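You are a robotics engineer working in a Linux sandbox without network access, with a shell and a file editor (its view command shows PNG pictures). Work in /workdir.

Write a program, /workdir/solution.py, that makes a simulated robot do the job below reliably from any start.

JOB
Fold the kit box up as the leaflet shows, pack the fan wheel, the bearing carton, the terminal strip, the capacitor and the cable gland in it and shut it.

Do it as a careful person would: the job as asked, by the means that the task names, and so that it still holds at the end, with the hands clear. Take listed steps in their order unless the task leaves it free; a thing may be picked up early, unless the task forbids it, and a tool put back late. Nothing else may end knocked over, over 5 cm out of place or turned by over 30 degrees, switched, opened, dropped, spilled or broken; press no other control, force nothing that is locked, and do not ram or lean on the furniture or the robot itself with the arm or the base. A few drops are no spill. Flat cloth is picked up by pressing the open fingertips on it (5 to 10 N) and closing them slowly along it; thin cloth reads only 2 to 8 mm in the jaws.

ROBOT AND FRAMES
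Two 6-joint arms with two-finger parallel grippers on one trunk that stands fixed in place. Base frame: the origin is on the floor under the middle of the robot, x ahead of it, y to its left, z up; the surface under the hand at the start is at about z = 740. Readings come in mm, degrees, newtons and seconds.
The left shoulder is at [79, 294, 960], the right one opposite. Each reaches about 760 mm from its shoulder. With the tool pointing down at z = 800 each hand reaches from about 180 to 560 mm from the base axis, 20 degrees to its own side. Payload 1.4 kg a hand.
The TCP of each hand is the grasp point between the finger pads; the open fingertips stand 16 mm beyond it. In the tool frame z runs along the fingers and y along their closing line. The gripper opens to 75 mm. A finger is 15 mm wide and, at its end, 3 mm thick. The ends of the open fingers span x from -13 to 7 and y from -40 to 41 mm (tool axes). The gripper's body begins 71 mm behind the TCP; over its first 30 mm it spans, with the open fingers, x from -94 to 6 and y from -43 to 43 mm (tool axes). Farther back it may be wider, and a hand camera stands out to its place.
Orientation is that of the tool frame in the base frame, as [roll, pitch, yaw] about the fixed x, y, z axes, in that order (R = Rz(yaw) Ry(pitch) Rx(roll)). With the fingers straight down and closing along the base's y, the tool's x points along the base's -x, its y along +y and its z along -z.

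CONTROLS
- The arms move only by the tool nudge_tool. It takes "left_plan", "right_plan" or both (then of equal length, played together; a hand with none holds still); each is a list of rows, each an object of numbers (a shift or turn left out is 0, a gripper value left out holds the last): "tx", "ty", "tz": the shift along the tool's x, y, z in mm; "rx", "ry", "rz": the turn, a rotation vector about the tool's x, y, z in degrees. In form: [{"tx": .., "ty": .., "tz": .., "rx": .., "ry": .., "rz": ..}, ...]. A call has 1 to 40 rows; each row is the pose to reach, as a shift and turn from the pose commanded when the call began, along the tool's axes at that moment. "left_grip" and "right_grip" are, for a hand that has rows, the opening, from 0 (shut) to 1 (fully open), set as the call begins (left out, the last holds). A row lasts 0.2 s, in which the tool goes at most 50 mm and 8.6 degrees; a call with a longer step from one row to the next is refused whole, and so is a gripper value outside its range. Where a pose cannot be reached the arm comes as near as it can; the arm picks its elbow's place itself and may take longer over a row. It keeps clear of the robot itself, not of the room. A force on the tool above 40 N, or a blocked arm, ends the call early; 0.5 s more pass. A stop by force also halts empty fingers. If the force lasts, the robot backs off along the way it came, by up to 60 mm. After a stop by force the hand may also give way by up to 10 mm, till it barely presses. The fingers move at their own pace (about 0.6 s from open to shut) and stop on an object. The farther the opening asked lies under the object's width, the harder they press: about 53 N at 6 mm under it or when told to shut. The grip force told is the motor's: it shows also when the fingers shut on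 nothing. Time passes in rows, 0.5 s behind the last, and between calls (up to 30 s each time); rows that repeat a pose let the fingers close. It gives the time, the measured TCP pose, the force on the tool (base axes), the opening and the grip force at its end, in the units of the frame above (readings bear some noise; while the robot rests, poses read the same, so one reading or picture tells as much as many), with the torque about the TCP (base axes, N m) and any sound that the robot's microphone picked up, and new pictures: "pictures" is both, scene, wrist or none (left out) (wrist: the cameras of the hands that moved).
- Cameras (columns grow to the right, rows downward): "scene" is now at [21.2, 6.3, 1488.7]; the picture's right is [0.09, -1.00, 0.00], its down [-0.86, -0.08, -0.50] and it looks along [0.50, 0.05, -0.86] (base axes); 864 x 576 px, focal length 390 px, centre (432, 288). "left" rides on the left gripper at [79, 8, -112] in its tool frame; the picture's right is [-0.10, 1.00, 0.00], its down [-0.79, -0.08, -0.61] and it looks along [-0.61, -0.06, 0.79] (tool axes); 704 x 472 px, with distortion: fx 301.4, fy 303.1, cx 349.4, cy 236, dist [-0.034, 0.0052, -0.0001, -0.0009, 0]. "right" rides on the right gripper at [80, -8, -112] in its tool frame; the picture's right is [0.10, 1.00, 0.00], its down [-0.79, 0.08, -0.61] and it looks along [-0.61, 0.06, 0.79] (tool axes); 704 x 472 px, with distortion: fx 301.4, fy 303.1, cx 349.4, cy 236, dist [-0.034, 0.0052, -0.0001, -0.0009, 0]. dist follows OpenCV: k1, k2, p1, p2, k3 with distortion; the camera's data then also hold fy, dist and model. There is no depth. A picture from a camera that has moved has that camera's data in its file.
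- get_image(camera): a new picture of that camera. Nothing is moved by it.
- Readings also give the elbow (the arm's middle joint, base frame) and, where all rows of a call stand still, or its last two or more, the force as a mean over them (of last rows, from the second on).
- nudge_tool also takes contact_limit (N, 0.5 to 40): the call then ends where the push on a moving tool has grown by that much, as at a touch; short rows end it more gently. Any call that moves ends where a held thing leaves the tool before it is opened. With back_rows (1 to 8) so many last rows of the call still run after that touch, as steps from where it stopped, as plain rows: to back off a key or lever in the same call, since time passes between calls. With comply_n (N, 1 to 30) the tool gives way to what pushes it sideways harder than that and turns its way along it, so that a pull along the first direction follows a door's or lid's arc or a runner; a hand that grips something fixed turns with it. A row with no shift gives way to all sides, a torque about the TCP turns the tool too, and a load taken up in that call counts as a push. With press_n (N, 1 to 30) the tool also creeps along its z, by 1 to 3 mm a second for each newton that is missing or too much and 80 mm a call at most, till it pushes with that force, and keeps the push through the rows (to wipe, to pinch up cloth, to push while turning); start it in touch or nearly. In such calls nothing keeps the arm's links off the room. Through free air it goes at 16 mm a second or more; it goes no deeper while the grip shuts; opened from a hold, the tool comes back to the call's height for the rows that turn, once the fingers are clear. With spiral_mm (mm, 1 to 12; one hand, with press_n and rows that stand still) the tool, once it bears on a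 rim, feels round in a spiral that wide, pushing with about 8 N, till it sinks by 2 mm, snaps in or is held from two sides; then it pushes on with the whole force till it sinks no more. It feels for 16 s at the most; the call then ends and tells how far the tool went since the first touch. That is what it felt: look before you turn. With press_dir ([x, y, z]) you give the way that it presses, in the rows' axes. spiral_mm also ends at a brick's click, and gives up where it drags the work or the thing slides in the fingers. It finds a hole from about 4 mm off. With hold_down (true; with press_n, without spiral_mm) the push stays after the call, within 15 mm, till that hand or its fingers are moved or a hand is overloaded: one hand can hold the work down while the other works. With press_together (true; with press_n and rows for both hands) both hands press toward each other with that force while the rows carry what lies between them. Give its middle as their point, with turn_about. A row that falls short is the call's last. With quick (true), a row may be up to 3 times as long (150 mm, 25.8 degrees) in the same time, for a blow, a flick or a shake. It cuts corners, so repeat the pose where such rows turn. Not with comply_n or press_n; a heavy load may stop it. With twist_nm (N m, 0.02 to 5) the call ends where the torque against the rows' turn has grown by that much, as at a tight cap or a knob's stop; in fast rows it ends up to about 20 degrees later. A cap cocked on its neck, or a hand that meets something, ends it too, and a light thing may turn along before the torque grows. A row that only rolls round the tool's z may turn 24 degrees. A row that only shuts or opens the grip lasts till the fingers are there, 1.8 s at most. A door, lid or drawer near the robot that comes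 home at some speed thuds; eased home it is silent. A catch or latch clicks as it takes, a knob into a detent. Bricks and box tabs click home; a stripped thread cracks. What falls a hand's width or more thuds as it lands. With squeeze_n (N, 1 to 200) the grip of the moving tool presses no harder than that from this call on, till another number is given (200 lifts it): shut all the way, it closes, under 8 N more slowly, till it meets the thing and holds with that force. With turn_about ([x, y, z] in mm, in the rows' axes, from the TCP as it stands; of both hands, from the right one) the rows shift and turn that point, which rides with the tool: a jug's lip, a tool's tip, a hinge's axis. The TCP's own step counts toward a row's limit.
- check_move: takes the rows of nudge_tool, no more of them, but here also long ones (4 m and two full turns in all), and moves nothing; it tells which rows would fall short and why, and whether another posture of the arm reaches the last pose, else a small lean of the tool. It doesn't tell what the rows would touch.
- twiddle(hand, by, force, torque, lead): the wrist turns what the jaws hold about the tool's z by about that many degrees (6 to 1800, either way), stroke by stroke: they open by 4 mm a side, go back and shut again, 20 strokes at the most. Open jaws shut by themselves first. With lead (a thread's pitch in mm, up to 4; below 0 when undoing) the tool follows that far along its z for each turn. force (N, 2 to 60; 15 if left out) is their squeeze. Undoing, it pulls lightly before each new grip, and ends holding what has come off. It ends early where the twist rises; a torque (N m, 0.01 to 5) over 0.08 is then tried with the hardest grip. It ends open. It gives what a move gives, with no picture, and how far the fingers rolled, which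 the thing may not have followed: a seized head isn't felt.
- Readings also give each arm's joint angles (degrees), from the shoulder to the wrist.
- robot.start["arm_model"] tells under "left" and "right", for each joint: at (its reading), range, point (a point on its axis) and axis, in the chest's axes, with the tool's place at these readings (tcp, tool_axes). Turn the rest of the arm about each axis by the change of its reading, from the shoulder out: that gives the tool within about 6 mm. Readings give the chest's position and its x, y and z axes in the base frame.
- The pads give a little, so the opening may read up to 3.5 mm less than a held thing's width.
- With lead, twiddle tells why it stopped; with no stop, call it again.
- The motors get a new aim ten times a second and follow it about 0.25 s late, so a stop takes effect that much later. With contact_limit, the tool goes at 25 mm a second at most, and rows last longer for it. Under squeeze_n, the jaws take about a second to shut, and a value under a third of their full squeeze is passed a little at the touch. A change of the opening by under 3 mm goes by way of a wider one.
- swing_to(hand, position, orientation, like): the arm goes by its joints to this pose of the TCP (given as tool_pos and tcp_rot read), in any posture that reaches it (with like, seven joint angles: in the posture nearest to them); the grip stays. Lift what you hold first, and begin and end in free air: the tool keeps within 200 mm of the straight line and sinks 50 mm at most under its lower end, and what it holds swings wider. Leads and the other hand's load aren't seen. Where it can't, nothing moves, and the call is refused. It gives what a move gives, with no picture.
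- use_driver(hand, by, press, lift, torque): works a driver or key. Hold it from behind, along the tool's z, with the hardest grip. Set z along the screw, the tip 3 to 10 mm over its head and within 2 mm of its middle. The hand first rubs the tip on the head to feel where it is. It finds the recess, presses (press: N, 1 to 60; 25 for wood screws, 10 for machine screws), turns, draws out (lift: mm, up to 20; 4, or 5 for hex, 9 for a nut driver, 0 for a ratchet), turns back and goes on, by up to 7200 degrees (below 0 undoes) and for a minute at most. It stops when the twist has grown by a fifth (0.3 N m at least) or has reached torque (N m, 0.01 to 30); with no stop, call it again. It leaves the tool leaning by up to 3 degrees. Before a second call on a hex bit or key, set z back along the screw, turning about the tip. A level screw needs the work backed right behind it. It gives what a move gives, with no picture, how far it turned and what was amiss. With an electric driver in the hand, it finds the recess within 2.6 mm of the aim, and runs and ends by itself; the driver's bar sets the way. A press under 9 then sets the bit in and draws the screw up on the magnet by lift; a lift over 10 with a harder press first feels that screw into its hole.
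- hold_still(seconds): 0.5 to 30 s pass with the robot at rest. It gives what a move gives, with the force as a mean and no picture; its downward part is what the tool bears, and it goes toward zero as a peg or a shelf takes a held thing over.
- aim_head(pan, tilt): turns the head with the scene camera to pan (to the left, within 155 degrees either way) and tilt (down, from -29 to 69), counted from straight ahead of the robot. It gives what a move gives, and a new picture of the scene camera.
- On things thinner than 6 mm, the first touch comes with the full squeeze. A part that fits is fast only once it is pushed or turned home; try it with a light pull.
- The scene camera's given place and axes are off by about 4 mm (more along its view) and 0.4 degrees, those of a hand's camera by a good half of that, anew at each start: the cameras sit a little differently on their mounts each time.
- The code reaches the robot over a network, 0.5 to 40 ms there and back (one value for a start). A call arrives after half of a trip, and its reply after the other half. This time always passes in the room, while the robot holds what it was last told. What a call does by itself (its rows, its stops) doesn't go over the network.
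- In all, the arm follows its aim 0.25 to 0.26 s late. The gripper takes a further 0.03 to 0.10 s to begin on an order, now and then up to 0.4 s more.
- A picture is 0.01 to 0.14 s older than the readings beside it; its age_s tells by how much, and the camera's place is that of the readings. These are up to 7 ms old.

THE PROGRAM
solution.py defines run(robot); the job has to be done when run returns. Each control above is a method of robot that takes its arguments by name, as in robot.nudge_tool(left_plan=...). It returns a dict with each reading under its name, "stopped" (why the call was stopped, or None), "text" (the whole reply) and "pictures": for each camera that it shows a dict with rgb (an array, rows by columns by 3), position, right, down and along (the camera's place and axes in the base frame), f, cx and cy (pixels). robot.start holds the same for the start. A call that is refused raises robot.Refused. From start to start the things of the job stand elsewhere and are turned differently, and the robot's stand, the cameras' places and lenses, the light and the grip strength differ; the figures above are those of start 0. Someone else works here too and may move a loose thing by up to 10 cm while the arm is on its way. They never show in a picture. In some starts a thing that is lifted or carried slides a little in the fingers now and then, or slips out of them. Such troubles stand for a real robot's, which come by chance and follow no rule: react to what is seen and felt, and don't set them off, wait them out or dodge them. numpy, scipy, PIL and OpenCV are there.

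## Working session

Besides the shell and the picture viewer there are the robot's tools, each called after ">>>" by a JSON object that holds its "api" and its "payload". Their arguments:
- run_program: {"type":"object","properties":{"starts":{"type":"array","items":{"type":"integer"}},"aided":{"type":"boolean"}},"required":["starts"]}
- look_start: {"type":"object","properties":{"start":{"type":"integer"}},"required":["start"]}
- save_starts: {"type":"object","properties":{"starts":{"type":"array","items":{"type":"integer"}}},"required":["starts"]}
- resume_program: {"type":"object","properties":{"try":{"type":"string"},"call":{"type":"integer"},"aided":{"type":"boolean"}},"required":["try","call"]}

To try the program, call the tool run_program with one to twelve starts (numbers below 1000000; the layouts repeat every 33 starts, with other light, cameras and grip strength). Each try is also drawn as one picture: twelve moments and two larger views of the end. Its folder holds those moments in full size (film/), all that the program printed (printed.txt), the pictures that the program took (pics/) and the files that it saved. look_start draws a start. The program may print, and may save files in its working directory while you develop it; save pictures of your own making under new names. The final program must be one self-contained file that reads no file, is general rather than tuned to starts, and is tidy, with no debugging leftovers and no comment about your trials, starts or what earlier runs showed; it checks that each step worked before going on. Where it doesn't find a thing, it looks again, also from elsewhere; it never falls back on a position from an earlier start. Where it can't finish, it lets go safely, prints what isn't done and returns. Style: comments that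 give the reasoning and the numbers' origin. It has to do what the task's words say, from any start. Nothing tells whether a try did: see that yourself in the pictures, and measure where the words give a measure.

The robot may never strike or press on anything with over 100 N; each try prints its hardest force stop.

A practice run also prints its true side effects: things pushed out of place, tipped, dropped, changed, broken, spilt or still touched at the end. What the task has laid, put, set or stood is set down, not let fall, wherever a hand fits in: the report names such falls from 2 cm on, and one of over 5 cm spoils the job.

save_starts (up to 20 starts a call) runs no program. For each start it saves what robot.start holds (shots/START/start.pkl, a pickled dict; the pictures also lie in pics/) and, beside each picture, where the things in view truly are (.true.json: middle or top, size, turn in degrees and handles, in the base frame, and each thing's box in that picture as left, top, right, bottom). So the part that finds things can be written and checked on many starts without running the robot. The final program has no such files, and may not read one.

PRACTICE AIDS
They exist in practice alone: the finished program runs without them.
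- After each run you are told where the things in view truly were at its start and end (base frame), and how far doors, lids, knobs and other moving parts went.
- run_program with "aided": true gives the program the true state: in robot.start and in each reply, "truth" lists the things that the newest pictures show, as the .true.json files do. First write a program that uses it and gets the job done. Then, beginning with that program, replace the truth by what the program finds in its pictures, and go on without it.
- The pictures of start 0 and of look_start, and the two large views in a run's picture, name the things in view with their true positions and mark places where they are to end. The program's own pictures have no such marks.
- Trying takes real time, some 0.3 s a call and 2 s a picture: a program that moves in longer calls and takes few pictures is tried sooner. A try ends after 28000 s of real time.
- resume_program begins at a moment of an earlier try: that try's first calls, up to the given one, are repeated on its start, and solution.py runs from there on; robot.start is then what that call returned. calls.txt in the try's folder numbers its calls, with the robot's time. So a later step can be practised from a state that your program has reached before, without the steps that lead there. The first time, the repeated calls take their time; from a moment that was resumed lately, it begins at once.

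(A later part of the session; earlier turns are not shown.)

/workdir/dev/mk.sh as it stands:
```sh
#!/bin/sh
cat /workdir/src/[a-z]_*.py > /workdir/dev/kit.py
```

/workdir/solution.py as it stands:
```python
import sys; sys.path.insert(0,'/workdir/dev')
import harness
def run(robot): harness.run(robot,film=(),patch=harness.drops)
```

```bash
cd /workdir; ls; cat dev/harness.py; cat dev/go.sh; wc -l src/*.py
```

```text
dev
pics
runs
shots
solution.py
src
src_086
src_087
src_091
src_102
src_104
src_109
start0
"""dev harness: logging, truth comparison, resume"""
import sys,os,glob,pickle,time,traceback,warnings; sys.path.insert(0,'/workdir/dev'); warnings.filterwarnings('ignore')
import numpy as np, kit
from kit import *
np.set_printoptions(precision=1,suppress=True,linewidth=200)
AB={c:''.join(w[0] for w in c.split()) for c in CREASES}; TN={'left lid wing':'left wing','right lid wing':'right wing','lid flap':'flap'}
def fmt(b): return '(%.0f,%.0f,%.0f) '%(b['x'],b['y'],wrap(b['heading']))+' '.join('%s=%.0f'%(AB[c],b[c]) for c in CREASES if abs(b[c])>2)
def tru(T):
    o={}
    for t in T or []:
        n=t['name'][8:]
        if t['name']=='kit box': o.update(x=t['centre'][0],y=t['centre'][1],heading=t['yaw']+90)
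        elif 'now' in t: o[TN.get(n,n)]=t['now']
    return o
class Spy:
    def __init__(s,robot,n): s.r=robot; s.n=n; s.start=robot.start; s.Refused=robot.Refused; s.job=None; s.truth=None; s.film=False; s.log=open('log.txt','w',buffering=1)
    def __getattr__(s,k):
        def f(**a):
            if s.film and k=='nudge_tool': a['pictures']='both' if a.get('pictures') else 'scene'
            s.n+=1; r=getattr(s.r,k)(**a); j=s.job; line='%d %s'%(s.n,k[:5])
            for c,p in (r.get('pictures') or {}).items():
                pickle.dump(dict(p,truth=r.get('truth'),err=j.rig.camera_error,box=j.box and j.box.values),open(f'p{s.n:03d}_{c}.pkl','wb'))
                if c=='scene': s.truth=r.get('truth')
            if 'left_tool_pos' in r:
                j.rig.readings.update(r); fr=sys._getframe(1); names=[]
                while fr and len(names)<1:
                    if fr.f_code.co_name not in('call','move','go','swing','turn_joints','reach','rise','park','look','wait','<lambda>') : names.append('%s:%d'%(fr.f_code.co_name,fr.f_lineno))
                    fr=fr.f_back
                line+=' '+names[0]
                for h in j.rig.hands.values():
                    if h.name+'_plan' in a:
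                        n=h.now; line+=' |%s aim%s got%s rot%s F%s jaw%.1f'%(h.name[0],h.aim.frame[:3,3].round().astype(int),n[:3,3],turn_of(n@inverse(h.aim.frame)).round().astype(int),(-np.array(h.reading('ft_force'))@j.rig.frame[:3,:3]).round().astype(int),h.jaw)
                if s.film and r.get('truth'): line+=' '+' '.join(('%s=%.1f' if k in('wall top','front wall') else '%s=%.0f')%(AB.get(k,k[0]),v) for k,v in tru(r['truth']).items() if abs(v)>2)
            extra=[l[:220] for l in r['text'].split('\n') if l.split(':')[0] not in r or 'heard' in l or 'out of reach' in l]
            if r.get('stopped'): extra.append('STOP '+r['stopped'])
            s.log.write(' '.join(line.split()+extra).replace('[ ','[')+'\n')
            return r
        return f
def mend(job):
    if not hasattr(job,'gaze'): job.gaze=np.array([0,58]); job.rig.gaze=(0,58); job.lid_home=False; job.rig.obstacles=job.box.skin()
    return job
def run(robot,resume=None,stop=None,film=(),patch=None):
    """resume=(run,call) or {start-key:(run,call)}"""
    first=0
    if resume:
        first,job=pickle.load(open('/workdir/runs/%s/job%d.pkl'%resume,'rb')); spy=Spy(robot,resume[1]); job.rig.robot=spy; job.rig.readings.update(robot.start); job.rig.clicks=0
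    if resume: mend(job)
    if not resume: spy=Spy(robot,0); job=Job(spy)
    spy.job=job; ob=Job.observe
    def observe(self,*a,**k):
        ob(self,*a,**k); T=tru(spy.truth); e=Edges(self.box,self.view).found()
        spy.log.write('  OBS %s ag%.2f  ERR %s\n'%(fmt(self.box),np.nanmean(e),' '.join('%s%+.0f'%(AB.get(k,k[0]),wrap(self.box[k]-v) if k=='heading' else self.box[k]-v) for k,v in T.items() if k in POSE or abs(self.box[k]-v)>3.5)))
    Job.observe=observe
    if patch: patch(job)
    out=[]
    for i,(name,step,*args) in list(enumerate(job.steps()))[first:]:
        job.rig.robot=None; v=job.view; job.view=None; keep=job.rig.readings.pop('pictures',None); pickle.dump((i,job),open(f'job{spy.n}.pkl','wb')); job.rig.robot=spy; job.view=v
        if stop and stop in name: break
        if job.view is None and i: job.view=job.rig.look(job.gaze)
        spy.film=any(f in name for f in film); n0=spy.n; t=time.time(); c=time.process_time(); spy.log.write('== %d %s\n'%(n0,name))
        try: step(*args)
        except Exception as e:
            print('FAILED',name,'@%d'%n0,'call',spy.n,repr(e) if isinstance(e,Trouble) else traceback.format_exc()[-700:]); break
        finally: spy.log.write('   took %d calls %.0fs cpu %.0fs\n'%(spy.n-n0,time.time()-t,time.process_time()-c))
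    print('end',job.box and fmt(job.box))
def offset(du=0,dz=0):
    """pretend that the front hand's calibration is off during the tuck"""
    def patch(job):
        f=kit.tuck_flap
        def g(front,back,*a):
            front.point=front.point+[du,0,dz]; f(front,back,*a); front.point=front.point-[du,0,dz]
        kit.tuck_flap=g
    return patch
def tabs(job):
    def shut(self):
        p=Across(job.left,(-BACK,0),-U); h=p.hand
        h.reach(p.aim(-7,58),90,grip=0)
        for f in (10,20,30):
            h.go(p.aim(-7,50,0,(0,-2)),p.aim(-7,48,0,(0,-f)))
            h.go(p.aim(-7,56),push=8)
        h.go(p.aim(-4,60),grip=30); h.go(p.aim(-4,25)); h.go(p.aim(-4,25),grip=0,squeeze=17)
        h.go(p.aim(-4,15,0,(0,-26)),push=2); h.go(p.aim(-4,15,0,(0,-6)),push=6); h.go(p.aim(-4,15,0,(0,-6)),grip=30,squeeze=200); h.go(p.aim(-4,75))
    Job.shut=shut
def two(job):
    f=Job.fold
    def g(self,*a,**k): k['tries']=2; f(self,*a,**k)
    Job.fold=g
def drops(job):
    """practice only: lets two parts go on their way over the wall"""
    rng=np.random.default_rng(int(abs(job.left.read_pose).sum()*1000)); S=Job.set_down; log=job.rig.robot.log
    plan={job.parts[i].name:rng.choice([132,122,112,102,90,70,50]) for i in (rng.integers(4),4)}
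    def sd(part,hand,way,aim,opening):
        if opening==9 and len(way)>1 and part.name in plan:
            v=plan.pop(part.name); vb=abs(apply(inverse(job.box.frame),way[-1].frame[:3,3])[1]); lifted=hand.aim.raised(CARRY)
            hand.go(lifted,hand.midway(lifted,way[0]),*way[:-1],way[-2].towards(way[-1],min(1,(166.5-v)/(166.5-vb))),speed=130,turn=8)
            hand.go(hand.aim,grip=min(75,hand.jaw+6)); part.place=hand.now[:2,3]; raise Trouble('let go at %d'%v)
        S(part,hand,way,aim,opening)
    job.set_down=sd
    L=Job.locate
    def locate(self,part):
        L(self,part); T={t['name']:t for t in self.rig.robot.truth or []}.get(part.name)
        f=lambda p: apply(inverse(self.box.frame),p).round().astype(int)
        log.write('  PART %s %s yaw%.0f true %s\n'%(part.name,f([*part.place,TABLE_Z])[:2],part.yaw,T and (f(T['centre']),T.get('yaw'))))
    Job.locate=locate
#!/bin/sh
# go.sh "kwargs": writes the dev solution
sh /workdir/dev/mk.sh; python -m pyflakes /workdir/dev/kit.py 2>/dev/null
printf "import sys; sys.path.insert(0,'/workdir/dev')\nimport harness\ndef run(robot): harness.run(robot,$1)\n" > /workdir/solution.py
   110 src/a_geom.py
   118 src/b_box.py
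   252 src/c_view.py
   376 src/d_arm.py
   125 src/e_calib.py
   184 src/f_parts.py
   290 src/g_folds.py
   245 src/h_lid.py
   549 src/j_job.py
    14 src/k_run.py
  2263 total
```

```bash
cd /workdir; cat src/j_job.py
```

```text
# ---------------------------------------------------------------------------------- the job

# Where the box stands for each stage (x, y, heading), so that both hands reach what they fold.
SIDES_AT, FRONT_AT = (370, -5, 0), (375, -15, -90)
PACK_AT, SHUT_AT = (340, 5, 0), (375, -20, -90)
POSE = ["x", "y", "heading"]
TRAY = {"front wall": 89.5, "wall top": 80, "inner wall": 99, "left side": 89, "right side": 89,
        "left front ear": 89.5, "right front ear": 89.5}        # as the locked tabs hold them
SHUT = {"back wall": 88, "lid": 95, "flap": 84, "left wing": 88, "right wing": 88}
AJAR = {"back wall": 50, "lid": 40, "flap": 55, "left wing": 86, "right wing": 86}  # sprung open
STOWAGE = (-48, -102), (63, 102)            # the floor (u, v) that the flap and wings leave free
CARRY, OVER_WALL = 33, 60                   # a part's foot just clears the others, or the wall
PLATE_EDGE = np.mgrid[170:171, -420:421:12, 830:861:15].reshape(3, -1).T    # the robot's own front


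def over_part(place, facing, lean, floor=0):
    """Grasp in the base frame, with the fingertips 5 mm above what the part stands on."""
    side = np.array([cos(facing), sin(facing), 0])
    tip = np.r_[place[:2], TABLE_Z + floor + 5 + 7 * sin(abs(lean))] - 6 * sin(lean) * side
    return pointing(tip, -side * sin(lean) - UP * cos(lean), side)


class Job:
    """What is known of the box and the parts, and the steps of the work with their checks."""

    def __init__(self, robot):
        self.rig, self.parts = Rig(robot), kit_parts()
        self.left, self.right = self.rig.left, self.rig.right
        self.box = self.station = self.table = self.view = self.gaze = None
        self.locked = self.lid_home = False

    # ------------------------------------------------------------------------------ looking

    def believe(self, box):
        self.box, self.rig.frame, self.rig.obstacles = box, box.frame, box.skin()

    def fitted(self, box, scans):
        """The box fitted to the latest picture: its place, then the creases named in each scan."""
        view, fits = self.view, []
        # The search widens till the edges agree: as expected, moved, or turned any way.
        for turns in (None, np.arange(-24, 25, 4), np.arange(-180, 180, 5)):
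            guess = box if turns is None else match_outline(box, view, turns)
            guess = refine_box(guess, view, POSE)
            for ranges in scans:
                guess = scan_creases(guess, view, ranges)
            loose = [name for name in CREASES
                     if abs(guess[name]) > 3 and not (self.locked and name in TRAY)]
            guess = refine_box(guess, view, POSE + loose, (4, 3, 2, 2))
            fits.append((Edges(guess, view).score(), guess))
            if agreement(guess, view) > (0.85 if turns is None else 0.62):
                break
        return max(fits, key=lambda fit: fit[0])[1]

    def observe(self, expected=None, *scans):
        """Brings the box up to date.  A right fit agrees by 0.7 or more, a wrong one by 0.3."""
        box = self.box.but(expected or {})
        self.rig.obstacles = np.concatenate([self.box.skin(), box.skin()])
        for aside in (0, -20, 20):
            self.view = self.rig.look(self.gaze + [aside, 0])
            guess = self.fitted(box, scans)
            if agreement(guess, self.view) > 0.45:
                self.believe(guess)
                return
        raise Trouble("the box is not to be seen")

    def find_blank(self):
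        for self.gaze in np.array([(0, 58), (0, 50), (-12, 64), (12, 58)]):
            self.view = self.rig.look(self.gaze)
            box = match_outline(Box().at(400, 0, 0), self.view, np.arange(-180, 180, 4))
            self.box = refine_box(box, self.view, POSE)
            if agreement(self.box, self.view) > 0.6:
                self.rig.camera_error = scene_camera_error(self.box, self.view)
                self.observe()
                self.table = Table(self.view, self.box)
                return
        raise Trouble("the blank is not to be seen")

    def calibrate(self, hand):
        """Calibrates on the blank, and again if somebody has moved it meanwhile."""
        for _ in range(3):
            before, agreed = self.box, True
            try:
                calibrate(hand, before)
            except Trouble:
                agreed = False
            self.observe()
            if agreed and abs(six_of(inverse(before.frame) @ self.box.frame)).max() < 1.5:
                return
        raise Trouble(f"the {hand.name} arm cannot be calibrated")

    # ------------------------------------------------------------------------------ trying

    def let_go(self):
        """Takes the load off, opens the fingers and lifts the hands clear of the box."""
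        def height(hand):
            return (self.rig.frame @ hand.now)[2, 3] - TABLE_Z

        barred = []
        # The lower hand comes last, since it may be holding the box down.
        for hand in sorted(self.rig.hands.values(), key=height, reverse=True):
            if height(hand) > 200:
                continue
            with suppress(Trouble):
                hand.turn_joints(Aim(hand.now))
            opening = min(max(hand.jaw + 14, 28), JAW)
            for _ in range(3):                  # a stop by force also halts the fingers
                with suppress(Trouble):
                    hand.go(hand.aim, grip=opening, squeeze=200)
                    break
            # Backing out along the fingers frees them from whatever they straddle.
            backed = hand.aim.moved(pose(place=-45 * hand.aim.frame[:3, 2]))
            try:
                hand.go(hand.eased(backed), hand.eased(backed.raised(55)), speed=100)
            except Trouble:
                barred.append(hand)
        for hand in barred:                     # the other arm is now out of its way
            with suppress(Trouble):
                hand.go(hand.eased(hand.aim.raised(80)), speed=100)

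    def achieve(self, what, done, action, review, tries=3, passable=None):
        """Does an action and reviews the result till it is done, or at the last passable."""
        for _ in range(tries):
            if done():
                return
            try:
                action()
            except Trouble as trouble:
                print(f"{what}: {trouble}; looking again")
                self.let_go()
            review()
        if not (passable or done)():
            raise Trouble(f"{what} did not work")

    # ------------------------------------------------------------------------------ moving the box

    def clear_of_leaflet(self, box):
        spare = self.table.spare(np.concatenate(box.outlines()))
        return box.but({"x": box["x"] + min(spare - 10, 0)})

    def stand(self, x, y, heading):
        """The box at about that place, as far as the table's edge and the leaflet allow."""
        x = max(x, self.table.near + BACK + 6)      # the front wall has to stand on the table
        options = [self.clear_of_leaflet(self.box.at(x, y + aside, heading + turn))
                   for aside in (0, -25, 25, -50) for turn in (0, -8, 8)]
        return min(options, key=lambda box: x - box["x"] + 0.3 * abs(box["y"] - y)
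                   + 0.8 * abs(box["heading"] - heading))

    def ear_stand(self, hand, box):
        """The box, or a better stand if the hand would meet the robot's body at its front ear."""
        def root(box):
            return apply(box.frame, [-BACK, hand.side * SIDEWAYS, 0])[0]

        def cost(box):
            nearest = np.concatenate(box.outlines())[:, 0].min()    # the robot bars it at 115 mm
            return (2 * max(290 - root(box), 0) + 3 * max(140 - nearest, 0)
                    + abs(box["heading"]) + 0.2 * abs(box["y"]))

        others = [self.clear_of_leaflet(box.at(SIDES_AT[0], y * hand.side, turn * hand.side))
                  for y in (-135, -80, 0, 70, 135) for turn in (0, -10, -22)]
        return box if root(box) > 265 else min(others, key=cost)

    def route(self, start, goal):
        """Poses from one to the other.  A half turn takes the lid by the right, which is free."""
        turn = wrap(goal["heading"] - start["heading"])
        turn += 360 * (turn < -150)
        places = np.linspace([start[key] for key in POSE],
                             [goal["x"], goal["y"], start["heading"] + turn], 13)
        return [start] + [self.clear_of_leaflet(start.at(*place)) for place in places[1:]]

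    def place_box(self, x, y, heading):
        self.station = self.stand(x, y, heading)
        self.move_box()

    def move_box(self, slack=1):
        """Brings the box to its station, if it is farther off than the hands' reach allows for."""
        goal, expected = self.station, {}

        def there(slack=slack):
            off = abs(six_of(inverse(goal.frame) @ self.box.frame))
            return np.hypot(*off[:2]) < 17 * slack and off[5] < 7 * slack

        def slide():
            route = self.route(self.box, goal)
            route = [box for box in route if abs(box["heading"] - route[0]["heading"]) <= 100]
            expected.update({key: route[-1][key] for key in POSE})
            if self.locked:
                carry_box(self.right, route)
            else:
                slide_box(self.rig, route, self.table.near)
            self.box = route[-1]
            if self.locked:                     # the squeeze lets the tabs ride up in their slots
                self.observe()
                if there():
                    seat_tabs(self.left)

        self.achieve("moving the box", there, slide, lambda: self.observe(expected), tries=5,
                     passable=lambda: there(slack + 1.5))

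    # ------------------------------------------------------------------------------ the parts

    def locate(self, part):
        """Finds a part with the scene camera, or else with a hand's camera over each side."""
        if part.find(self.view, self.table.wide):
            return
        for y in (330, -330, 130, -130):
            hand = self.left if y > 0 else self.right
            for x in (300, 420):
                aim = pointing([x, y, TABLE_Z + 190], [0.2, 0, -1], -U)
                hand.swing(aim.moved(inverse(self.rig.frame)))
                hand.go(hand.aim, grip=JAW)
                if part.find(hand.look(), self.table.wide):
                    return
            hand.park()
        if not (self.locked and self.inside(part)):
            raise Trouble(f"the {part.name} is not to be seen")
        print(f"The {part.name} went into the box and lies nowhere else, but is hidden there.")

    def review(self, part):
        self.observe()
        self.locate(part)

    def inside(self, part):
        u, v, _ = apply(inverse(self.box.frame), [*part.place, TABLE_Z])
        return abs(u) < BACK and abs(v) < SIDEWAYS

    def grasps(self, part, crosswise):
        """Each hand, facing and lean that reaches the part and the gap it leaves, easiest first."""
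        options, floor = [], CARD * self.inside(part)
        things = np.concatenate([self.box.skin()]
                                + [other.skin() for other in self.parts if other is not part])
        things = things[things[:, 2] > TABLE_Z + 2 * CARD * self.inside(part)]
        step = 30 if part.round else 90 if crosswise or part.size[0] == part.size[1] else 180
        for hand, facing in product(self.rig.hands.values(), part.yaw + np.arange(0, 360, step)):
            askew = abs(wrap(facing - bearing(*(hand.arm.points[0][:2] - part.place))))
            cost = 0.1 * askew + part.width(facing) - 0.2 * hand.side * part.place[1]
            # Leaning more than 42 degrees, the camera would meet the table.
            for lean in (0, 10, 20, 28, 35, 42, -15, -28):
                if askew > 108 or cost > 300:
                    break
                aim = over_part(part.place, facing, lean, floor)
                if (clearance(aim, JAW, PLATE_EDGE) > 11
                        and min(hand.arm.room(aim.raised(z).frame) for z in (0, 45)) > 2):
                    # Nothing else may lie between the fingers, or it would be carried along.
                    gap = min(14, *(clearance(aim, part.width(facing) + play, things)
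                                    for play in (0, 20)))
                    tight = 4 * gap + 15 * min(gap - 2, 0)
                    options.append((cost + abs(lean) - tight, hand, facing, lean, gap))
                    cost += 200 * (gap > 2)     # one more lean is only for want of better
        if not options:
            raise Trouble(f"the {part.name} is out of reach")
        return [option[1:] for option in sorted(options, key=lambda option: option[0])]

    def take(self, part, crosswise):
        """Grips the part by the easiest grasp that the robot allows; returns hand and lean."""
        self.rig.frame = np.eye(4)
        for hand, facing, lean, gap in self.grasps(part, crosswise):
            aim = over_part(part.place, facing, lean, CARD * self.inside(part))
            with suppress(Refusal):
                hand.other.park()
                hand.swing(hand.eased(aim.raised(90)))
                if len(hand.feasible([aim.raised(45), aim])) == 2:
                    break
        else:
            raise Trouble(f"the {part.name} is out of reach")
        width = part.width(facing)
        hand.go(aim.raised(45), speed=150, grip=min(width + np.clip(14 + gap, 8, 28), JAW),
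                squeeze=200)
        hand.go(aim, speed=70)
        hand.go(aim, grip=0, squeeze=30)
        if not 10 < hand.jaw < 1.45 * width:
            raise Trouble(f"the {part.name} is not in the fingers")
        return hand, lean

    @staticmethod
    def set_down(part, hand, way, aim, opening):
        """Carries the part along a way, lowers it till it bears on something and lets go."""
        try:
            lifted = hand.aim.raised(CARRY)
            hand.go(lifted, hand.midway(lifted, way[0]), *way, speed=130, turn=8)
            hand.go(aim.raised(10), speed=80)
            hand.go(aim.raised(-1).pushing(-2.5 * UP), speed=20)
        finally:
            part.place = hand.now[:2, 3]        # also where to look for it if it has slipped out
        if hand.jaw < 8:
            raise Trouble(f"the {part.name} has slipped out")
        hand.go(Aim(hand.now), grip=min(hand.jaw + opening, JAW), squeeze=200)
        hand.go(*(hand.eased(hand.aim.raised(z)) for z in (60, 140)), speed=150)

    def working_area(self):
        """The map's cells that the box and the hands will sweep while it is folded."""
        flat, turned = self.stand(*SIDES_AT), self.stand(*FRONT_AT)
        boxes = self.route(self.box, flat)
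        for hand in self.rig.hands.values():
            boxes += self.route(self.ear_stand(hand, flat), turned)
        area = paint([cell_of(outline) for box in boxes for outline in box.outlines()]) > 0
        return area | (map_distance([flat["x"], flat["y"]]) < 190)

    def free_spot(self, part, room, shoulder, lean):
        """The nearest place for a part that is clear, on the table and within easy reach."""
        span = map_distance(shoulder)
        # Each need that a cell falls short of counts against it, the table's edge above all.
        needs = [(20, part.radius + 15 - distance_to(~self.table.top)),
                 (4, part.radius + 32 - room), (4, 250 - MAP_X),
                 (4, span - 425 - 4 * min(lean, 0)), (4, 260 + 4 * max(lean, 0) - span),
                 (0.1, map_distance(part.place))]
        needs += [(5, part.radius + other.radius + 40 - map_distance(other.place))
                  for other in self.parts if other is not part]
        best = sum(weight * np.maximum(need, 0) for weight, need in needs).argmin()
        return np.array([MAP_X.flat[best], MAP_Y.flat[best]])

    def set_aside(self, part, room):
        """Moves a part that is in the way, or that only a leaning hand reaches, to a free spot."""
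        def clear():
            return room[tuple(np.round(cell_of(part.place)).astype(int))] > part.radius + 18

        def settled():
            return clear() and abs(self.grasps(part, True)[0][2]) < 20

        def move():
            hand, lean = self.take(part, True)
            shoulder = hand.arm.points[0][:2]
            spot = self.free_spot(part, room, shoulder, lean)
            aim = over_part(spot, bearing(*(shoulder - spot)), lean)
            self.set_down(part, hand, [aim.raised(CARRY)], aim, 22)

        self.achieve(f"setting the {part.name} aside", settled, move, lambda: self.review(part),
                     tries=5, passable=clear)

    def make_room(self):
        for part in self.parts:
            self.locate(part)
        room = distance_to(self.working_area())
        # The outer ones first, which frees their places for the others.
        for part in sorted(self.parts, key=lambda part: -abs(part.place[1])):
            self.set_aside(part, room)

    def footprint(self, part):
        """The least and the greatest u and v of a part."""
        corners = apply(inverse(self.box.frame), part.corners(part.place, part.yaw, [0]))[:, :2]
        return corners.min(0), corners.max(0)

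    def free_berth(self, part):
        """The part's berth, moved as far as the parts in the box make it needful."""
        spots = np.mgrid[-30:45:2, -84:85:2].reshape(2, -1).T
        half = part.size[1::-1] / 2
        low, high = np.array(STOWAGE)
        gap = np.minimum(spots - half - low, high - half - spots).min(1)
        for other in self.parts:
            if other is not part and self.inside(other):
                low, high = self.footprint(other)
                apart = np.maximum(low - spots, spots - high) - half - [8, 0]   # 8 for a finger
                gap = np.minimum(gap, apart.max(1))
        cost = np.linalg.norm(spots - part.berth, axis=1) + 20 * np.maximum(6 - gap, 0)
        return spots[cost.argmin()]

    def packed(self, part):
        low, high = self.footprint(part)
        return (low > STOWAGE[0]).all() and (high < STOWAGE[1]).all()

    def pack(self, part):
        def move():
            frame = self.box.frame
            u, v, _ = apply(inverse(frame), [*part.place, TABLE_Z])
            space = abs(v) - SIDEWAYS - part.radius
            if abs(v) > SIDEWAYS and space < 18 and abs(u) < BACK + 45:
                # It has fallen so near to a wall that the box must make room for the fingers.
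                self.place_box(PACK_AT[0], self.box["y"] - np.sign(v) * (50 - space), 0)
                return
            hand, lean = self.take(part, False)
            facing = self.box["heading"] + 90 * hand.side
            berth = over_part(apply(frame, [*self.free_berth(part), 0]), facing, lean, CARD)
            way = [berth.raised(CARRY)]
            if not self.inside(part):
                corner, gate = (over_part(apply(frame, [15, np.sign(v) * wide, 0]), facing, lean)
                                for wide in (SIDEWAYS + 125, SIDEWAYS + 55))
                # It stays low till it is beside the box, so that it has not far to fall, and
                # from behind it comes round a corner, so that the hand's body misses the lid.
                way = [hand.eased(corner.raised(CARRY))] * int(u > 15) + [
                    gate.raised(CARRY), gate.raised(OVER_WALL), berth.raised(OVER_WALL - CARD)]
            self.set_down(part, hand, way, berth, 9)

        def review():
            self.review(part)
            for earlier in self.parts[:self.parts.index(part)]:
                earlier.find(self.view, self.table.wide)

        self.locate(part)
        self.fold(f"packing the {part.name}", lambda: self.packed(part), move, review, tries=7,
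                  passable=lambda: self.inside(part))

    def check_packing(self):
        """A part may have pushed another one about, so all are looked at once more."""
        for part in self.parts:
            self.pack(part)

    # ------------------------------------------------------------------------------ the folds

    def fold(self, what, done, action, review, **options):
        """As `achieve`, but a box that has been pushed off its station is first brought back."""
        def attempt():
            self.move_box(slack=2)
            action()

        self.achieve(what, done, attempt, review, **options)

    def side(self, hand):
        name = f"{hand.name} side"
        expected = {name: 88, f"{hand.name} front ear": -12, f"{hand.name} back ear": -12}
        self.fold(f"folding the {name}", lambda: self.box[name] > 72,
                  lambda: fold_side(hand, self.box[name]),
                  lambda: self.observe(expected, {name: np.arange(0, 125, 6)}))

    def ears(self, hand):
        names = {-1: f"{hand.name} front ear", 1: f"{hand.name} back ear"}
        scans = [{name: np.arange(-20, 125, 6)} for name in names.values()]

        def unfolded():
            return [end for end, name in names.items() if self.box[name] < 64]

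        self.station = self.ear_stand(hand, self.box)
        self.move_box()
        self.fold(f"folding the {hand.name} ears", lambda: not unfolded(),
                  lambda: fold_ears(hand, unfolded()),
                  lambda: self.observe(dict.fromkeys(names.values(), 84), *scans))

    def upright(self, hand):
        name = f"{hand.name} side"
        self.fold(f"straightening the {name}", lambda: self.box[name] > 83,
                  lambda: straighten_side(hand, self.box[name]),
                  lambda: self.observe({}, {name: np.arange(60, 110, 4)}),
                  tries=1, passable=lambda: self.box[name] > 70)

    def first_bend(self, holder, end, name):
        self.fold(f"bending the {name}", lambda: self.box[name] > 13,
                  lambda: tip_over_wall(holder, end),
                  lambda: self.observe({name: 18}, {name: np.arange(0, 50, 3)}),
                  tries=4, passable=lambda: self.box[name] > 9)

    def front(self):
        names = "front wall", "wall top", "inner wall"
        sprung = [dict(zip(names, np.c_[list(angles)])) for angles in (
            (20, 0, 0), (45, 5, 5), (45, 40, 40), (70, 40, 40), (70, 63, 80), (86, 63, 80))]
        # Locked, the three creases make 268 degrees; a wall that has sprung out again has 230.
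        self.fold("rolling the front wall", lambda: sum(self.box[name] for name in names) > 255,
                  lambda: roll_front(self.left), lambda: self.observe(TRAY, *sprung),
                  passable=lambda: self.rig.clicks >= 2)
        self.box, self.locked = self.box.but(TRAY), True

    def observe_lid(self, expected, *scans):
        """As `observe`, after a search over the two creases that carry the lid."""
        self.observe(expected, {"back wall": np.arange(10, 70, 7), "lid": np.arange(0, 65, 7)},
                     *scans)

    def lid(self):
        self.fold("raising the lid", lambda: Lid.of(self.box).slope > 58,
                  lambda: raise_lid(self.right, self.box),
                  lambda: self.observe_lid({"back wall": 44, "lid": 31}))

    def wing(self, hand):
        name = f"{hand.name} wing"
        # Below 80 degrees a wing may land on the side wall instead of inside it.
        self.fold(f"folding the {name}", lambda: self.box[name] > 80,
                  lambda: fold_wing(hand, self.box),
                  lambda: self.observe_lid({name: 86}, {name: np.arange(0, 115, 6)}),
                  passable=lambda: self.box[name] > 72)

    def flap(self):
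        self.fold("folding the flap", lambda: self.box["flap"] > 45,
                  lambda: fold_flap(self.right, self.box),
                  lambda: self.observe_lid({"flap": 60}, {"flap": np.arange(0, 100, 6)}))

    def lid_down(self):
        return Lid.of(self.box).slope > 150

    def observe_shut(self):
        """Only the flap's friction holds the lid, so it is either down or wide open."""
        self.rig.obstacles = np.concatenate([self.box.but(state).skin() for state in (SHUT, AJAR)])
        self.view = self.rig.look(self.gaze)
        shut = self.fitted(self.box.but(SHUT), [{"lid": np.arange(72, 97, 4)}])
        if print_shows(shut, self.view):
            self.believe(shut)
        else:
            self.box = self.box.but(AJAR)
            self.observe_lid({}, {"flap": np.arange(36, 100, 9)})

    def make_way_for_wings(self):
        """A side wall that a knock has left leaning in by 2 degrees is enough to bar a wing."""
        station = self.station
        self.let_go()
        self.observe_shut()
        try:
            self.place_box(*PACK_AT)
            spread_sides(self.rig)
        finally:
            self.station = station              # the next attempt takes the box back there

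    def shut(self):
        def close():
            front, back = Across(self.left, (-68, 0), -U), Across(self.right, (68, 0), U)
            if lower_lid(front, back, Lid.of(self.box)):
                tuck_flap(front, back, depths.pop(0))
            else:
                self.make_way_for_wings()

        depths = [21, 24, 27, 21, 18]           # the flap goes in from 16 to about 30
        self.fold("shutting the lid", self.lid_down, close, self.observe_shut, tries=len(depths))

    def press_home(self):
        """The picture tells the slope of a lowered lid only to 7 degrees, so it is also felt."""
        def press():
            self.shut()                         # in case it has sprung open again
            self.lid_home = press_lid(self.left)

        self.achieve("pressing the lid home", lambda: self.lid_home and self.lid_down(), press,
                     self.observe_shut)

    def steps(self):
        """The work in the leaflet's order."""
        left, right = self.left, self.right
        return [
            ("find the blank", self.find_blank),
            ("calibrate the left arm", self.calibrate, left),
            ("calibrate the right arm", self.calibrate, right),
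            ("make room", self.make_room),
            ("lay the blank straight", self.place_box, *SIDES_AT),
            ("fold up the left side", self.side, left),
            ("fold up the right side", self.side, right),
            ("fold in the left ears", self.ears, left),
            ("fold in the right ears", self.ears, right),
            ("straighten the left side", self.upright, left),
            ("straighten the right side", self.upright, right),
            ("turn the front wall to the left hand", self.place_box, *FRONT_AT),
            ("bend the front wall", self.first_bend, left, -1, "front wall"),
            ("roll the front wall over", self.front),
            ("bend the back wall", self.first_bend, right, 1, "back wall"),
            ("turn the box back", self.place_box, *PACK_AT),
            ("raise the back wall and the lid", self.lid),
            ("move the box out to the hands' best reach", self.place_box, *PACK_AT),
            ("fold in the left wing", self.wing, left),
            ("fold in the right wing", self.wing, right),
            ("fold the flap", self.flap),
            *((f"pack the {part.name}", self.pack, part) for part in self.parts),
            ("check the packing", self.check_packing),
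            ("turn the lid to the right hand", self.place_box, *SHUT_AT),
            ("shut the lid", self.shut),
            ("press the lid home", self.press_home),
        ]
```

```bash
cd /workdir; sed -i 's/    job.set_down=sd/    Job.set_down=staticmethod(sd)/' dev/harness.py; grep -n "set_down" dev/harness.py; cat dev/full.py; cat src/k_run.py; cat src/f_parts.py
```

```text
90:    rng=np.random.default_rng(int(abs(job.left.read_pose).sum()*1000)); S=Job.set_down; log=job.rig.robot.log
98:    Job.set_down=staticmethod(sd)
"""whole-job dry run (no physics): catches Python errors and unreachable aims.  full.py RUN START"""
import sys,glob,traceback,time; sys.path.insert(0,'/workdir/dev')
from dry import *
import dry
from harness import mend
kit.agreement=lambda *a:1; kit.print=lambda *a: None; Hand.feasible=lambda s,a:a
PH=kit.press_lid; kit.press_lid=lambda *a:(PH(*a),True)[1]; kit.print_shows=lambda *a:True
Job.fitted=lambda s,b,sc:b
SW=Hand.swing; TJ=Hand.turn_joints; det=[]
def tj(s,a):
    fr=sys._getframe(1); L=fr.f_locals
    if 'ways' in L and len(L['ways'])>1: det.append('%s[%s %s %.0f>%.0f/%.0f]'%(fr.f_back.f_code.co_name,s.name[0],[round(x) for x in (L['first'].frame[2,3]-L['start'].frame[2,3],L['last'].frame[2,3]-L['aim'].frame[2,3])],L['ways'][0][0],max(w[0] for w in L['ways']),L['wanted']))
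    TJ(s,a)
Hand.turn_joints=tj
BP=np.array([[x,y,z] for x in (-94,-60,-30,6) for y in (-43,0,43) for z in (-87,-130,-175,-220)]+[[x,y,z] for x in (50,100) for y in(-28,28) for z in(-108,-155)])
MV=Rig.move; hh=[]
def mv(s,paths,**k):
    MV(s,paths,**k); A,B=(Aim(h.arm.forward(h.posture)[0]) for h in s.hands.values())
    hh.append(min(clearance(A,0,apply(B.frame,BP)),clearance(B,0,apply(A.frame,BP))))
Rig.move=mv
def go(runno,start):
    f=sorted(glob.glob(f'/workdir/runs/{runno}_start{start}/job*.pkl'),key=lambda p:int(p.split('job')[-1][:-4]))
    first,job=pickle.load(open(f[3],'rb')); mend(job); d=f[3].rsplit('/',1)[0]; job.locked=False; job.rig.clicks=0
    p=pickle.load(open(sorted(glob.glob(d+'/p0[0-5]*_scene.pkl'))[-1],'rb')); job.view=View(p,camera_pose(p)@p['err']); rig=job.rig
    job.table.wide|=(paint([np.argwhere(job.table.top)])>0)&(MAP_X<480)
    rig.left.arm.limits[2,0]=rig.right.arm.limits[2,0]=20; rig.call=lambda *a,**k: rec.append(None); view=job.view; rig.look=lambda g:(rig.park(),view)[1]
    L=job.locate; cur=[None]
    job.locate=lambda part: L(part) if part.place is None else None
    T=job.take; S=job.set_down
    def take(part,cw): _,facing,*_=job.grasps(part,cw)[0]; JW[0]=part.width(facing); cur[0]=facing; return T(part,cw)
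    def sd(part,hand,way,aim,*a): S(part,hand,way,aim,*a); part.yaw+=bearing(*aim.frame[:2,0])-cur[0]
    job.take=take; job.set_down=sd
    Across.outer_finger=property(lambda s:42 if abs(s.point[1])>100 else 0)
    out=[str([round(job.stand(*SIDES_AT)[k]) for k in POSE])]
    for name,step,*args in job.steps()[first:]:
        rec.clear(); det.clear(); hh.clear(); JW[0]=9 if 'shut' not in name else 60; e=''
        try: step(*args)
        except Trouble as t: e=str(t)
        except Exception: print(name,traceback.format_exc()[-600:]); sys.exit()
        R=[r for r in rec if r]
        if R:
            w=min(R); x=min(r[5] for r in R)
            if e or w[0]<2 or x<165 or det or min(hh)<HH: out.append('  %s: %.0f%s%d@%s%d x%.0f hh%.0f %s %s'%(name,*w[:5],x,min(hh),e,' '.join(det)))
        elif e: out.append(name+' '+e)
    print(start,'\n'.join(out))
import os; HH=float(os.environ.get('HH',0))
for s in sys.argv[2:]: go(sys.argv[1],s)
def run(robot):
    job = Job(robot)
    steps = job.steps()
    for count, (_, step, *arguments) in enumerate(steps):
        try:
            step(*arguments)
        except Exception as trouble:            # whatever it is, the hands must come clear
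            job.let_go()
            with suppress(Trouble):
                job.rig.park()
            left_over = "; ".join(name for name, *_ in steps[count:])
            print(f"Stopped: {trouble}.  Not done: {left_over}.")
            return
    print("The box is folded, packed and shut.")
# ---------------------------------------------------------------------------------- the parts

def blurred(image, mm):
    return cv2.GaussianBlur(image.astype("float32"), (0, 0), mm / MAP_CELL)


def surroundings(image):
    """The median of a map of log colours over 90 mm, in which no part is left."""
    return cv2.medianBlur(np.clip(image * 100 + 150.5, 0, 255).astype("uint8"), 45) / 100 - 1.5


def peaks(image, least):
    """Each local maximum of a map above a bound: its value, the cells round it and its place."""
    image = image.astype("float32")
    for row, column in np.argwhere((image > least) & (image == cv2.dilate(image, np.ones((9, 9))))):
        window = np.s_[max(row - 9, 0):row + 10, max(column - 9, 0):column + 10]
        weight = np.maximum(image[window] - image[row, column] / 2, 0)
        yield image[row, column], window, np.array([np.average(axis[window], weights=weight)
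                                                    for axis in (MAP_X, MAP_Y)])


def circle_round(image, mm):
    """For each cell of a map, the values at eight points on a circle round it."""
    angles = np.arange(0, 360, 45)
    shifts = np.round(mm / MAP_CELL * np.c_[cos(angles), sin(angles)]).astype(int)
    return np.array([np.roll(image, shift, (0, 1)) for shift in shifts])


def greyish(colour):
    """Whether a patch has little of the capacitor's white, the fan's black or the carton's blue."""
    light = colour.mean(2)
    return ((light > 0.22).mean() < 0.15 and (light < -1).mean() < 0.2
            and (colour[..., 2] - colour[..., 0] > 0.25).mean() < 0.15)


def distance_to(mask):
    """For each cell of the map, mm to the nearest cell of the mask."""
    return MAP_CELL * cv2.distanceTransform((~mask).astype("uint8"), cv2.DIST_L2, 5)


class Table:
    """The table's top up to its edges and to the leaflet's foot, as the first pictures show it."""

    def __init__(self, view, box):
        smooth = blurred(np.nan_to_num(view.mapped(view.colour), nan=-2), 2.5)
        slope = np.sqrt(sum(np.gradient(smooth, axis=axis) ** 2 for axis in (0, 1)).mean(2))
        even = grown((slope < 0.012) & (abs(smooth.mean(2)) < 0.45)
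                     & (abs(smooth[..., 0] - smooth[..., 2]) < 0.14), -4)
        blank = paint([cell_of(outline) for outline in box.outlines()]) > 0
        count, labels = cv2.connectedComponents(even.astype("uint8"))
        # The floor may be of the table's colour, but it does not lie beside the blank's middle.
        beside = np.bincount(labels[grown(blank, 20) & even & (abs(MAP_X - 450) < 130)],
                             minlength=count)
        bare = grown(np.isin(labels, np.nonzero(beside > 0.1 * beside.sum())[0]), 6)
        self.top = binary_fill_holes(grown(grown(bare | grown(blank, 2), 8), -8))
        # With the bays filled that parts near an edge leave, for looking and for the far edge.
        self.wide = distance_to(distance_to(self.top) > 60) > 60
        self.wide |= (paint([np.argwhere(self.top)]) > 0) & (MAP_X < 480)
        beyond = ~self.wide & (MAP_X > 520)
        self.far = np.where(beyond, MAP_X, MAP_X.max()).min(0)
        self.near = np.median(np.where(self.top, MAP_X, MAP_X.max()).min(0)[abs(MAP_Y[0]) < 420])

    def spare(self, points):
        """How much farther from the robot the points could lie before they meet the leaflet."""
        return (np.interp(points[:, 1], MAP_Y[0], self.far) - points[:, 0]).min()


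class Part:
    """A thing to pack: its size, its berth in the box, and where it was seen last."""

    def __init__(self, name, size, is_round, berth):
        self.name, self.size, self.round = name, np.array(size, float), is_round
        self.berth = berth                  # u and v in the box, where it lies along v
        self.place, self.yaw = None, 0.0

    @property
    def radius(self):
        return self.size[0] / 2 if self.round else np.hypot(*self.size[:2]) / 2

    def corners(self, place, yaw, heights):
        angles = np.arange(0, 360, 30) if self.round else np.arange(45, 360, 90)
        flat = np.c_[cos(angles), sin(angles)] * self.size[:2] * (0.5 if self.round else 0.5 ** 0.5)
        return apply(on_table(*place[:2], yaw), [[*p, z] for p in flat for z in heights])

    def width(self, facing):
        """Its width between the fingers of a hand with the camera towards `facing`."""
        return self.size[0 if abs(sin(facing - self.yaw)) > 0.7 else 1]

    def skin(self):
        """Points round its top edge."""
        corners = self.corners(self.place, self.yaw, self.size[2:])
        return np.concatenate(np.linspace(corners, np.roll(corners, 1, 0), 7))

    def cells(self, colour):
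        """The cells of a map with this part's colour; the bounds lie midway to the next thing's."""
        red, green, blue = np.moveaxis(colour, 2, 0)
        light = colour.mean(2)
        if self.name == "bearing carton":
            return blue - red > 0.25
        if self.name == "terminal strip":
            redness = red - green - 0.8 * (green - blue)        # 0 on the table and on card
            return (redness > 0.08) & (red - green > 0.2) & (blurred(light, 4) > -0.9)
        if self.name == "fan wheel":
            return (light < -0.7) & (abs(red - blue) < 0.3)
        printed = grown(grown(blue - red > 0.25, 6), -6)        # the carton's white letters
        return (light - surroundings(light) > 0.15) & (red - blue < 0.3) & (light > -0.1) & ~printed

    def find(self, view, region):
        """Looks for the part within a mask of the map and notes where it is; False if not seen."""
        searches = [self.blobs]
        if self.name == "cable gland":
            searches = [self.bores] + [self.lumps] * (self.place is not None)

        def worth(find):
            """Nobody moves a part by over 100 mm, so a find far off must be a very good one."""
            far = self.place is not None and np.linalg.norm(find[1] - self.place) > 150
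            return find[0] - 0.15 * far

        for search in searches:
            finds = [find for find in search(view, region) if worth(find) > 0.55]
            if finds:
                _, place, yaw = max(finds, key=worth)
                self.place, self.yaw = place, yaw
                return True
        return False

    def blobs(self, view, region):
        """Patches of the part's colour, with how well each has the part's outline."""
        # Only the capacitor's top stands out.  Of the others the whole outline does, and seen
        # from any side the middle of that is the middle of the part.
        heights = np.array([0.9 if self.name == "capacitor" else 0, 1]) * self.size[2]
        colour = np.nan_to_num(view.mapped(view.colour, heights.mean()), nan=-3)
        mask = grown(grown(grown(self.cells(colour), 4), -6), 2)
        count, labels, boxes, middles = cv2.connectedComponentsWithStats(mask.astype("uint8"))
        for i in range(1, count):
            row, column = np.round(middles[i, ::-1]).astype(int)
            window = np.s_[max(row - 32, 0):row + 33, max(column - 32, 0):column + 33]
            blob, area = labels[window] == i, boxes[i, 4] * MAP_CELL ** 2 / self.size[:2].prod()
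            if not (region[row, column] and 0.35 < area < 2.5 and blob.shape == (65, 65)):
                continue
            place = MAP_ORIGIN + MAP_CELL * middles[i, ::-1]
            fine = cv2.resize(blob.astype("float32"), None, fx=4, fy=4) > 0.5
            yaws, fits = np.arange(0, 1 if self.round else 180, 2.0), []
            for yaw in yaws:
                outline = view.shadow(self.corners(place, yaw, heights), heights.mean())
                shape = paint([4 * (outline - [row - 32, column - 32]) + 1.5], fine.shape) > 0
                fits.append((shape & fine).sum() / (shape | fine).sum())
            # A part has table or card all round it.
            ring = colour[window][grown(blob, 7) & ~grown(blob, 4)]
            warm = ring[:, 0] - ring[:, 2]
            clear = ((warm > 0.3) | ((ring.mean(1) > -0.7) & (warm > -0.27))).mean()
            yield max(fits) * min(clear / 0.85, 1), place, yaws[np.argmax(fits)]

    def bores(self, view, region):
        """The gland is as grey as the table, but its bore is a dark spot in a light grey ring."""
        colour = np.nan_to_num(view.mapped(view.colour, self.size[2]), nan=-3)
        light, warm = blurred(colour.mean(2), 1.5), colour[..., 0] - colour[..., 2]
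        rim = circle_round(light, 7.2).min(0)       # lines and corners have no light all round
        depth = (rim - light) * region * (abs(blurred(warm, 4)) < 0.2) * (rim > -0.75)
        for value, window, place in peaks(depth, 0.1):
            if greyish(colour[window]):
                yield 0.18 + value, place, 0.0      # a bore is over 0.45 deep, a spot under 0.3

    def lumps(self, view, region):
        """Fallen on its side, the gland shows only as a grey lump near where it was last."""
        colour = np.nan_to_num(view.mapped(view.colour), nan=-3)
        odd = colour - surroundings(colour)
        odd = blurred(abs(odd.mean(2)) + 2 * abs(odd[..., 0] - odd[..., 2]), 4)
        lump = circle_round(odd, 5).min(0) - np.sort(circle_round(odd, 27), 0)[-2]
        grey = blurred(abs(colour[..., 0] - colour[..., 2]), 3) < 0.27
        for value, window, place in peaks(lump * region * grey, 0.1):
            if greyish(colour[window]):
                yield 0.5 + min(value, 0.3) - np.linalg.norm(place - self.place) / 900, place, 0.0


def kit_parts():
    """In the order of packing.  The berths leave room for the fingers, the wings and the flap."""
    return [Part("fan wheel", (50, 50, 16), True, (2, -64)),
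            Part("bearing carton", (40, 40, 17), False, (-14, -6)),
            Part("terminal strip", (45, 29, 14), False, (-19, 52)),
            Part("capacitor", (47, 28, 18), False, (29, 48)),
            Part("cable gland", (27, 27, 23), True, (35, -8))]
```

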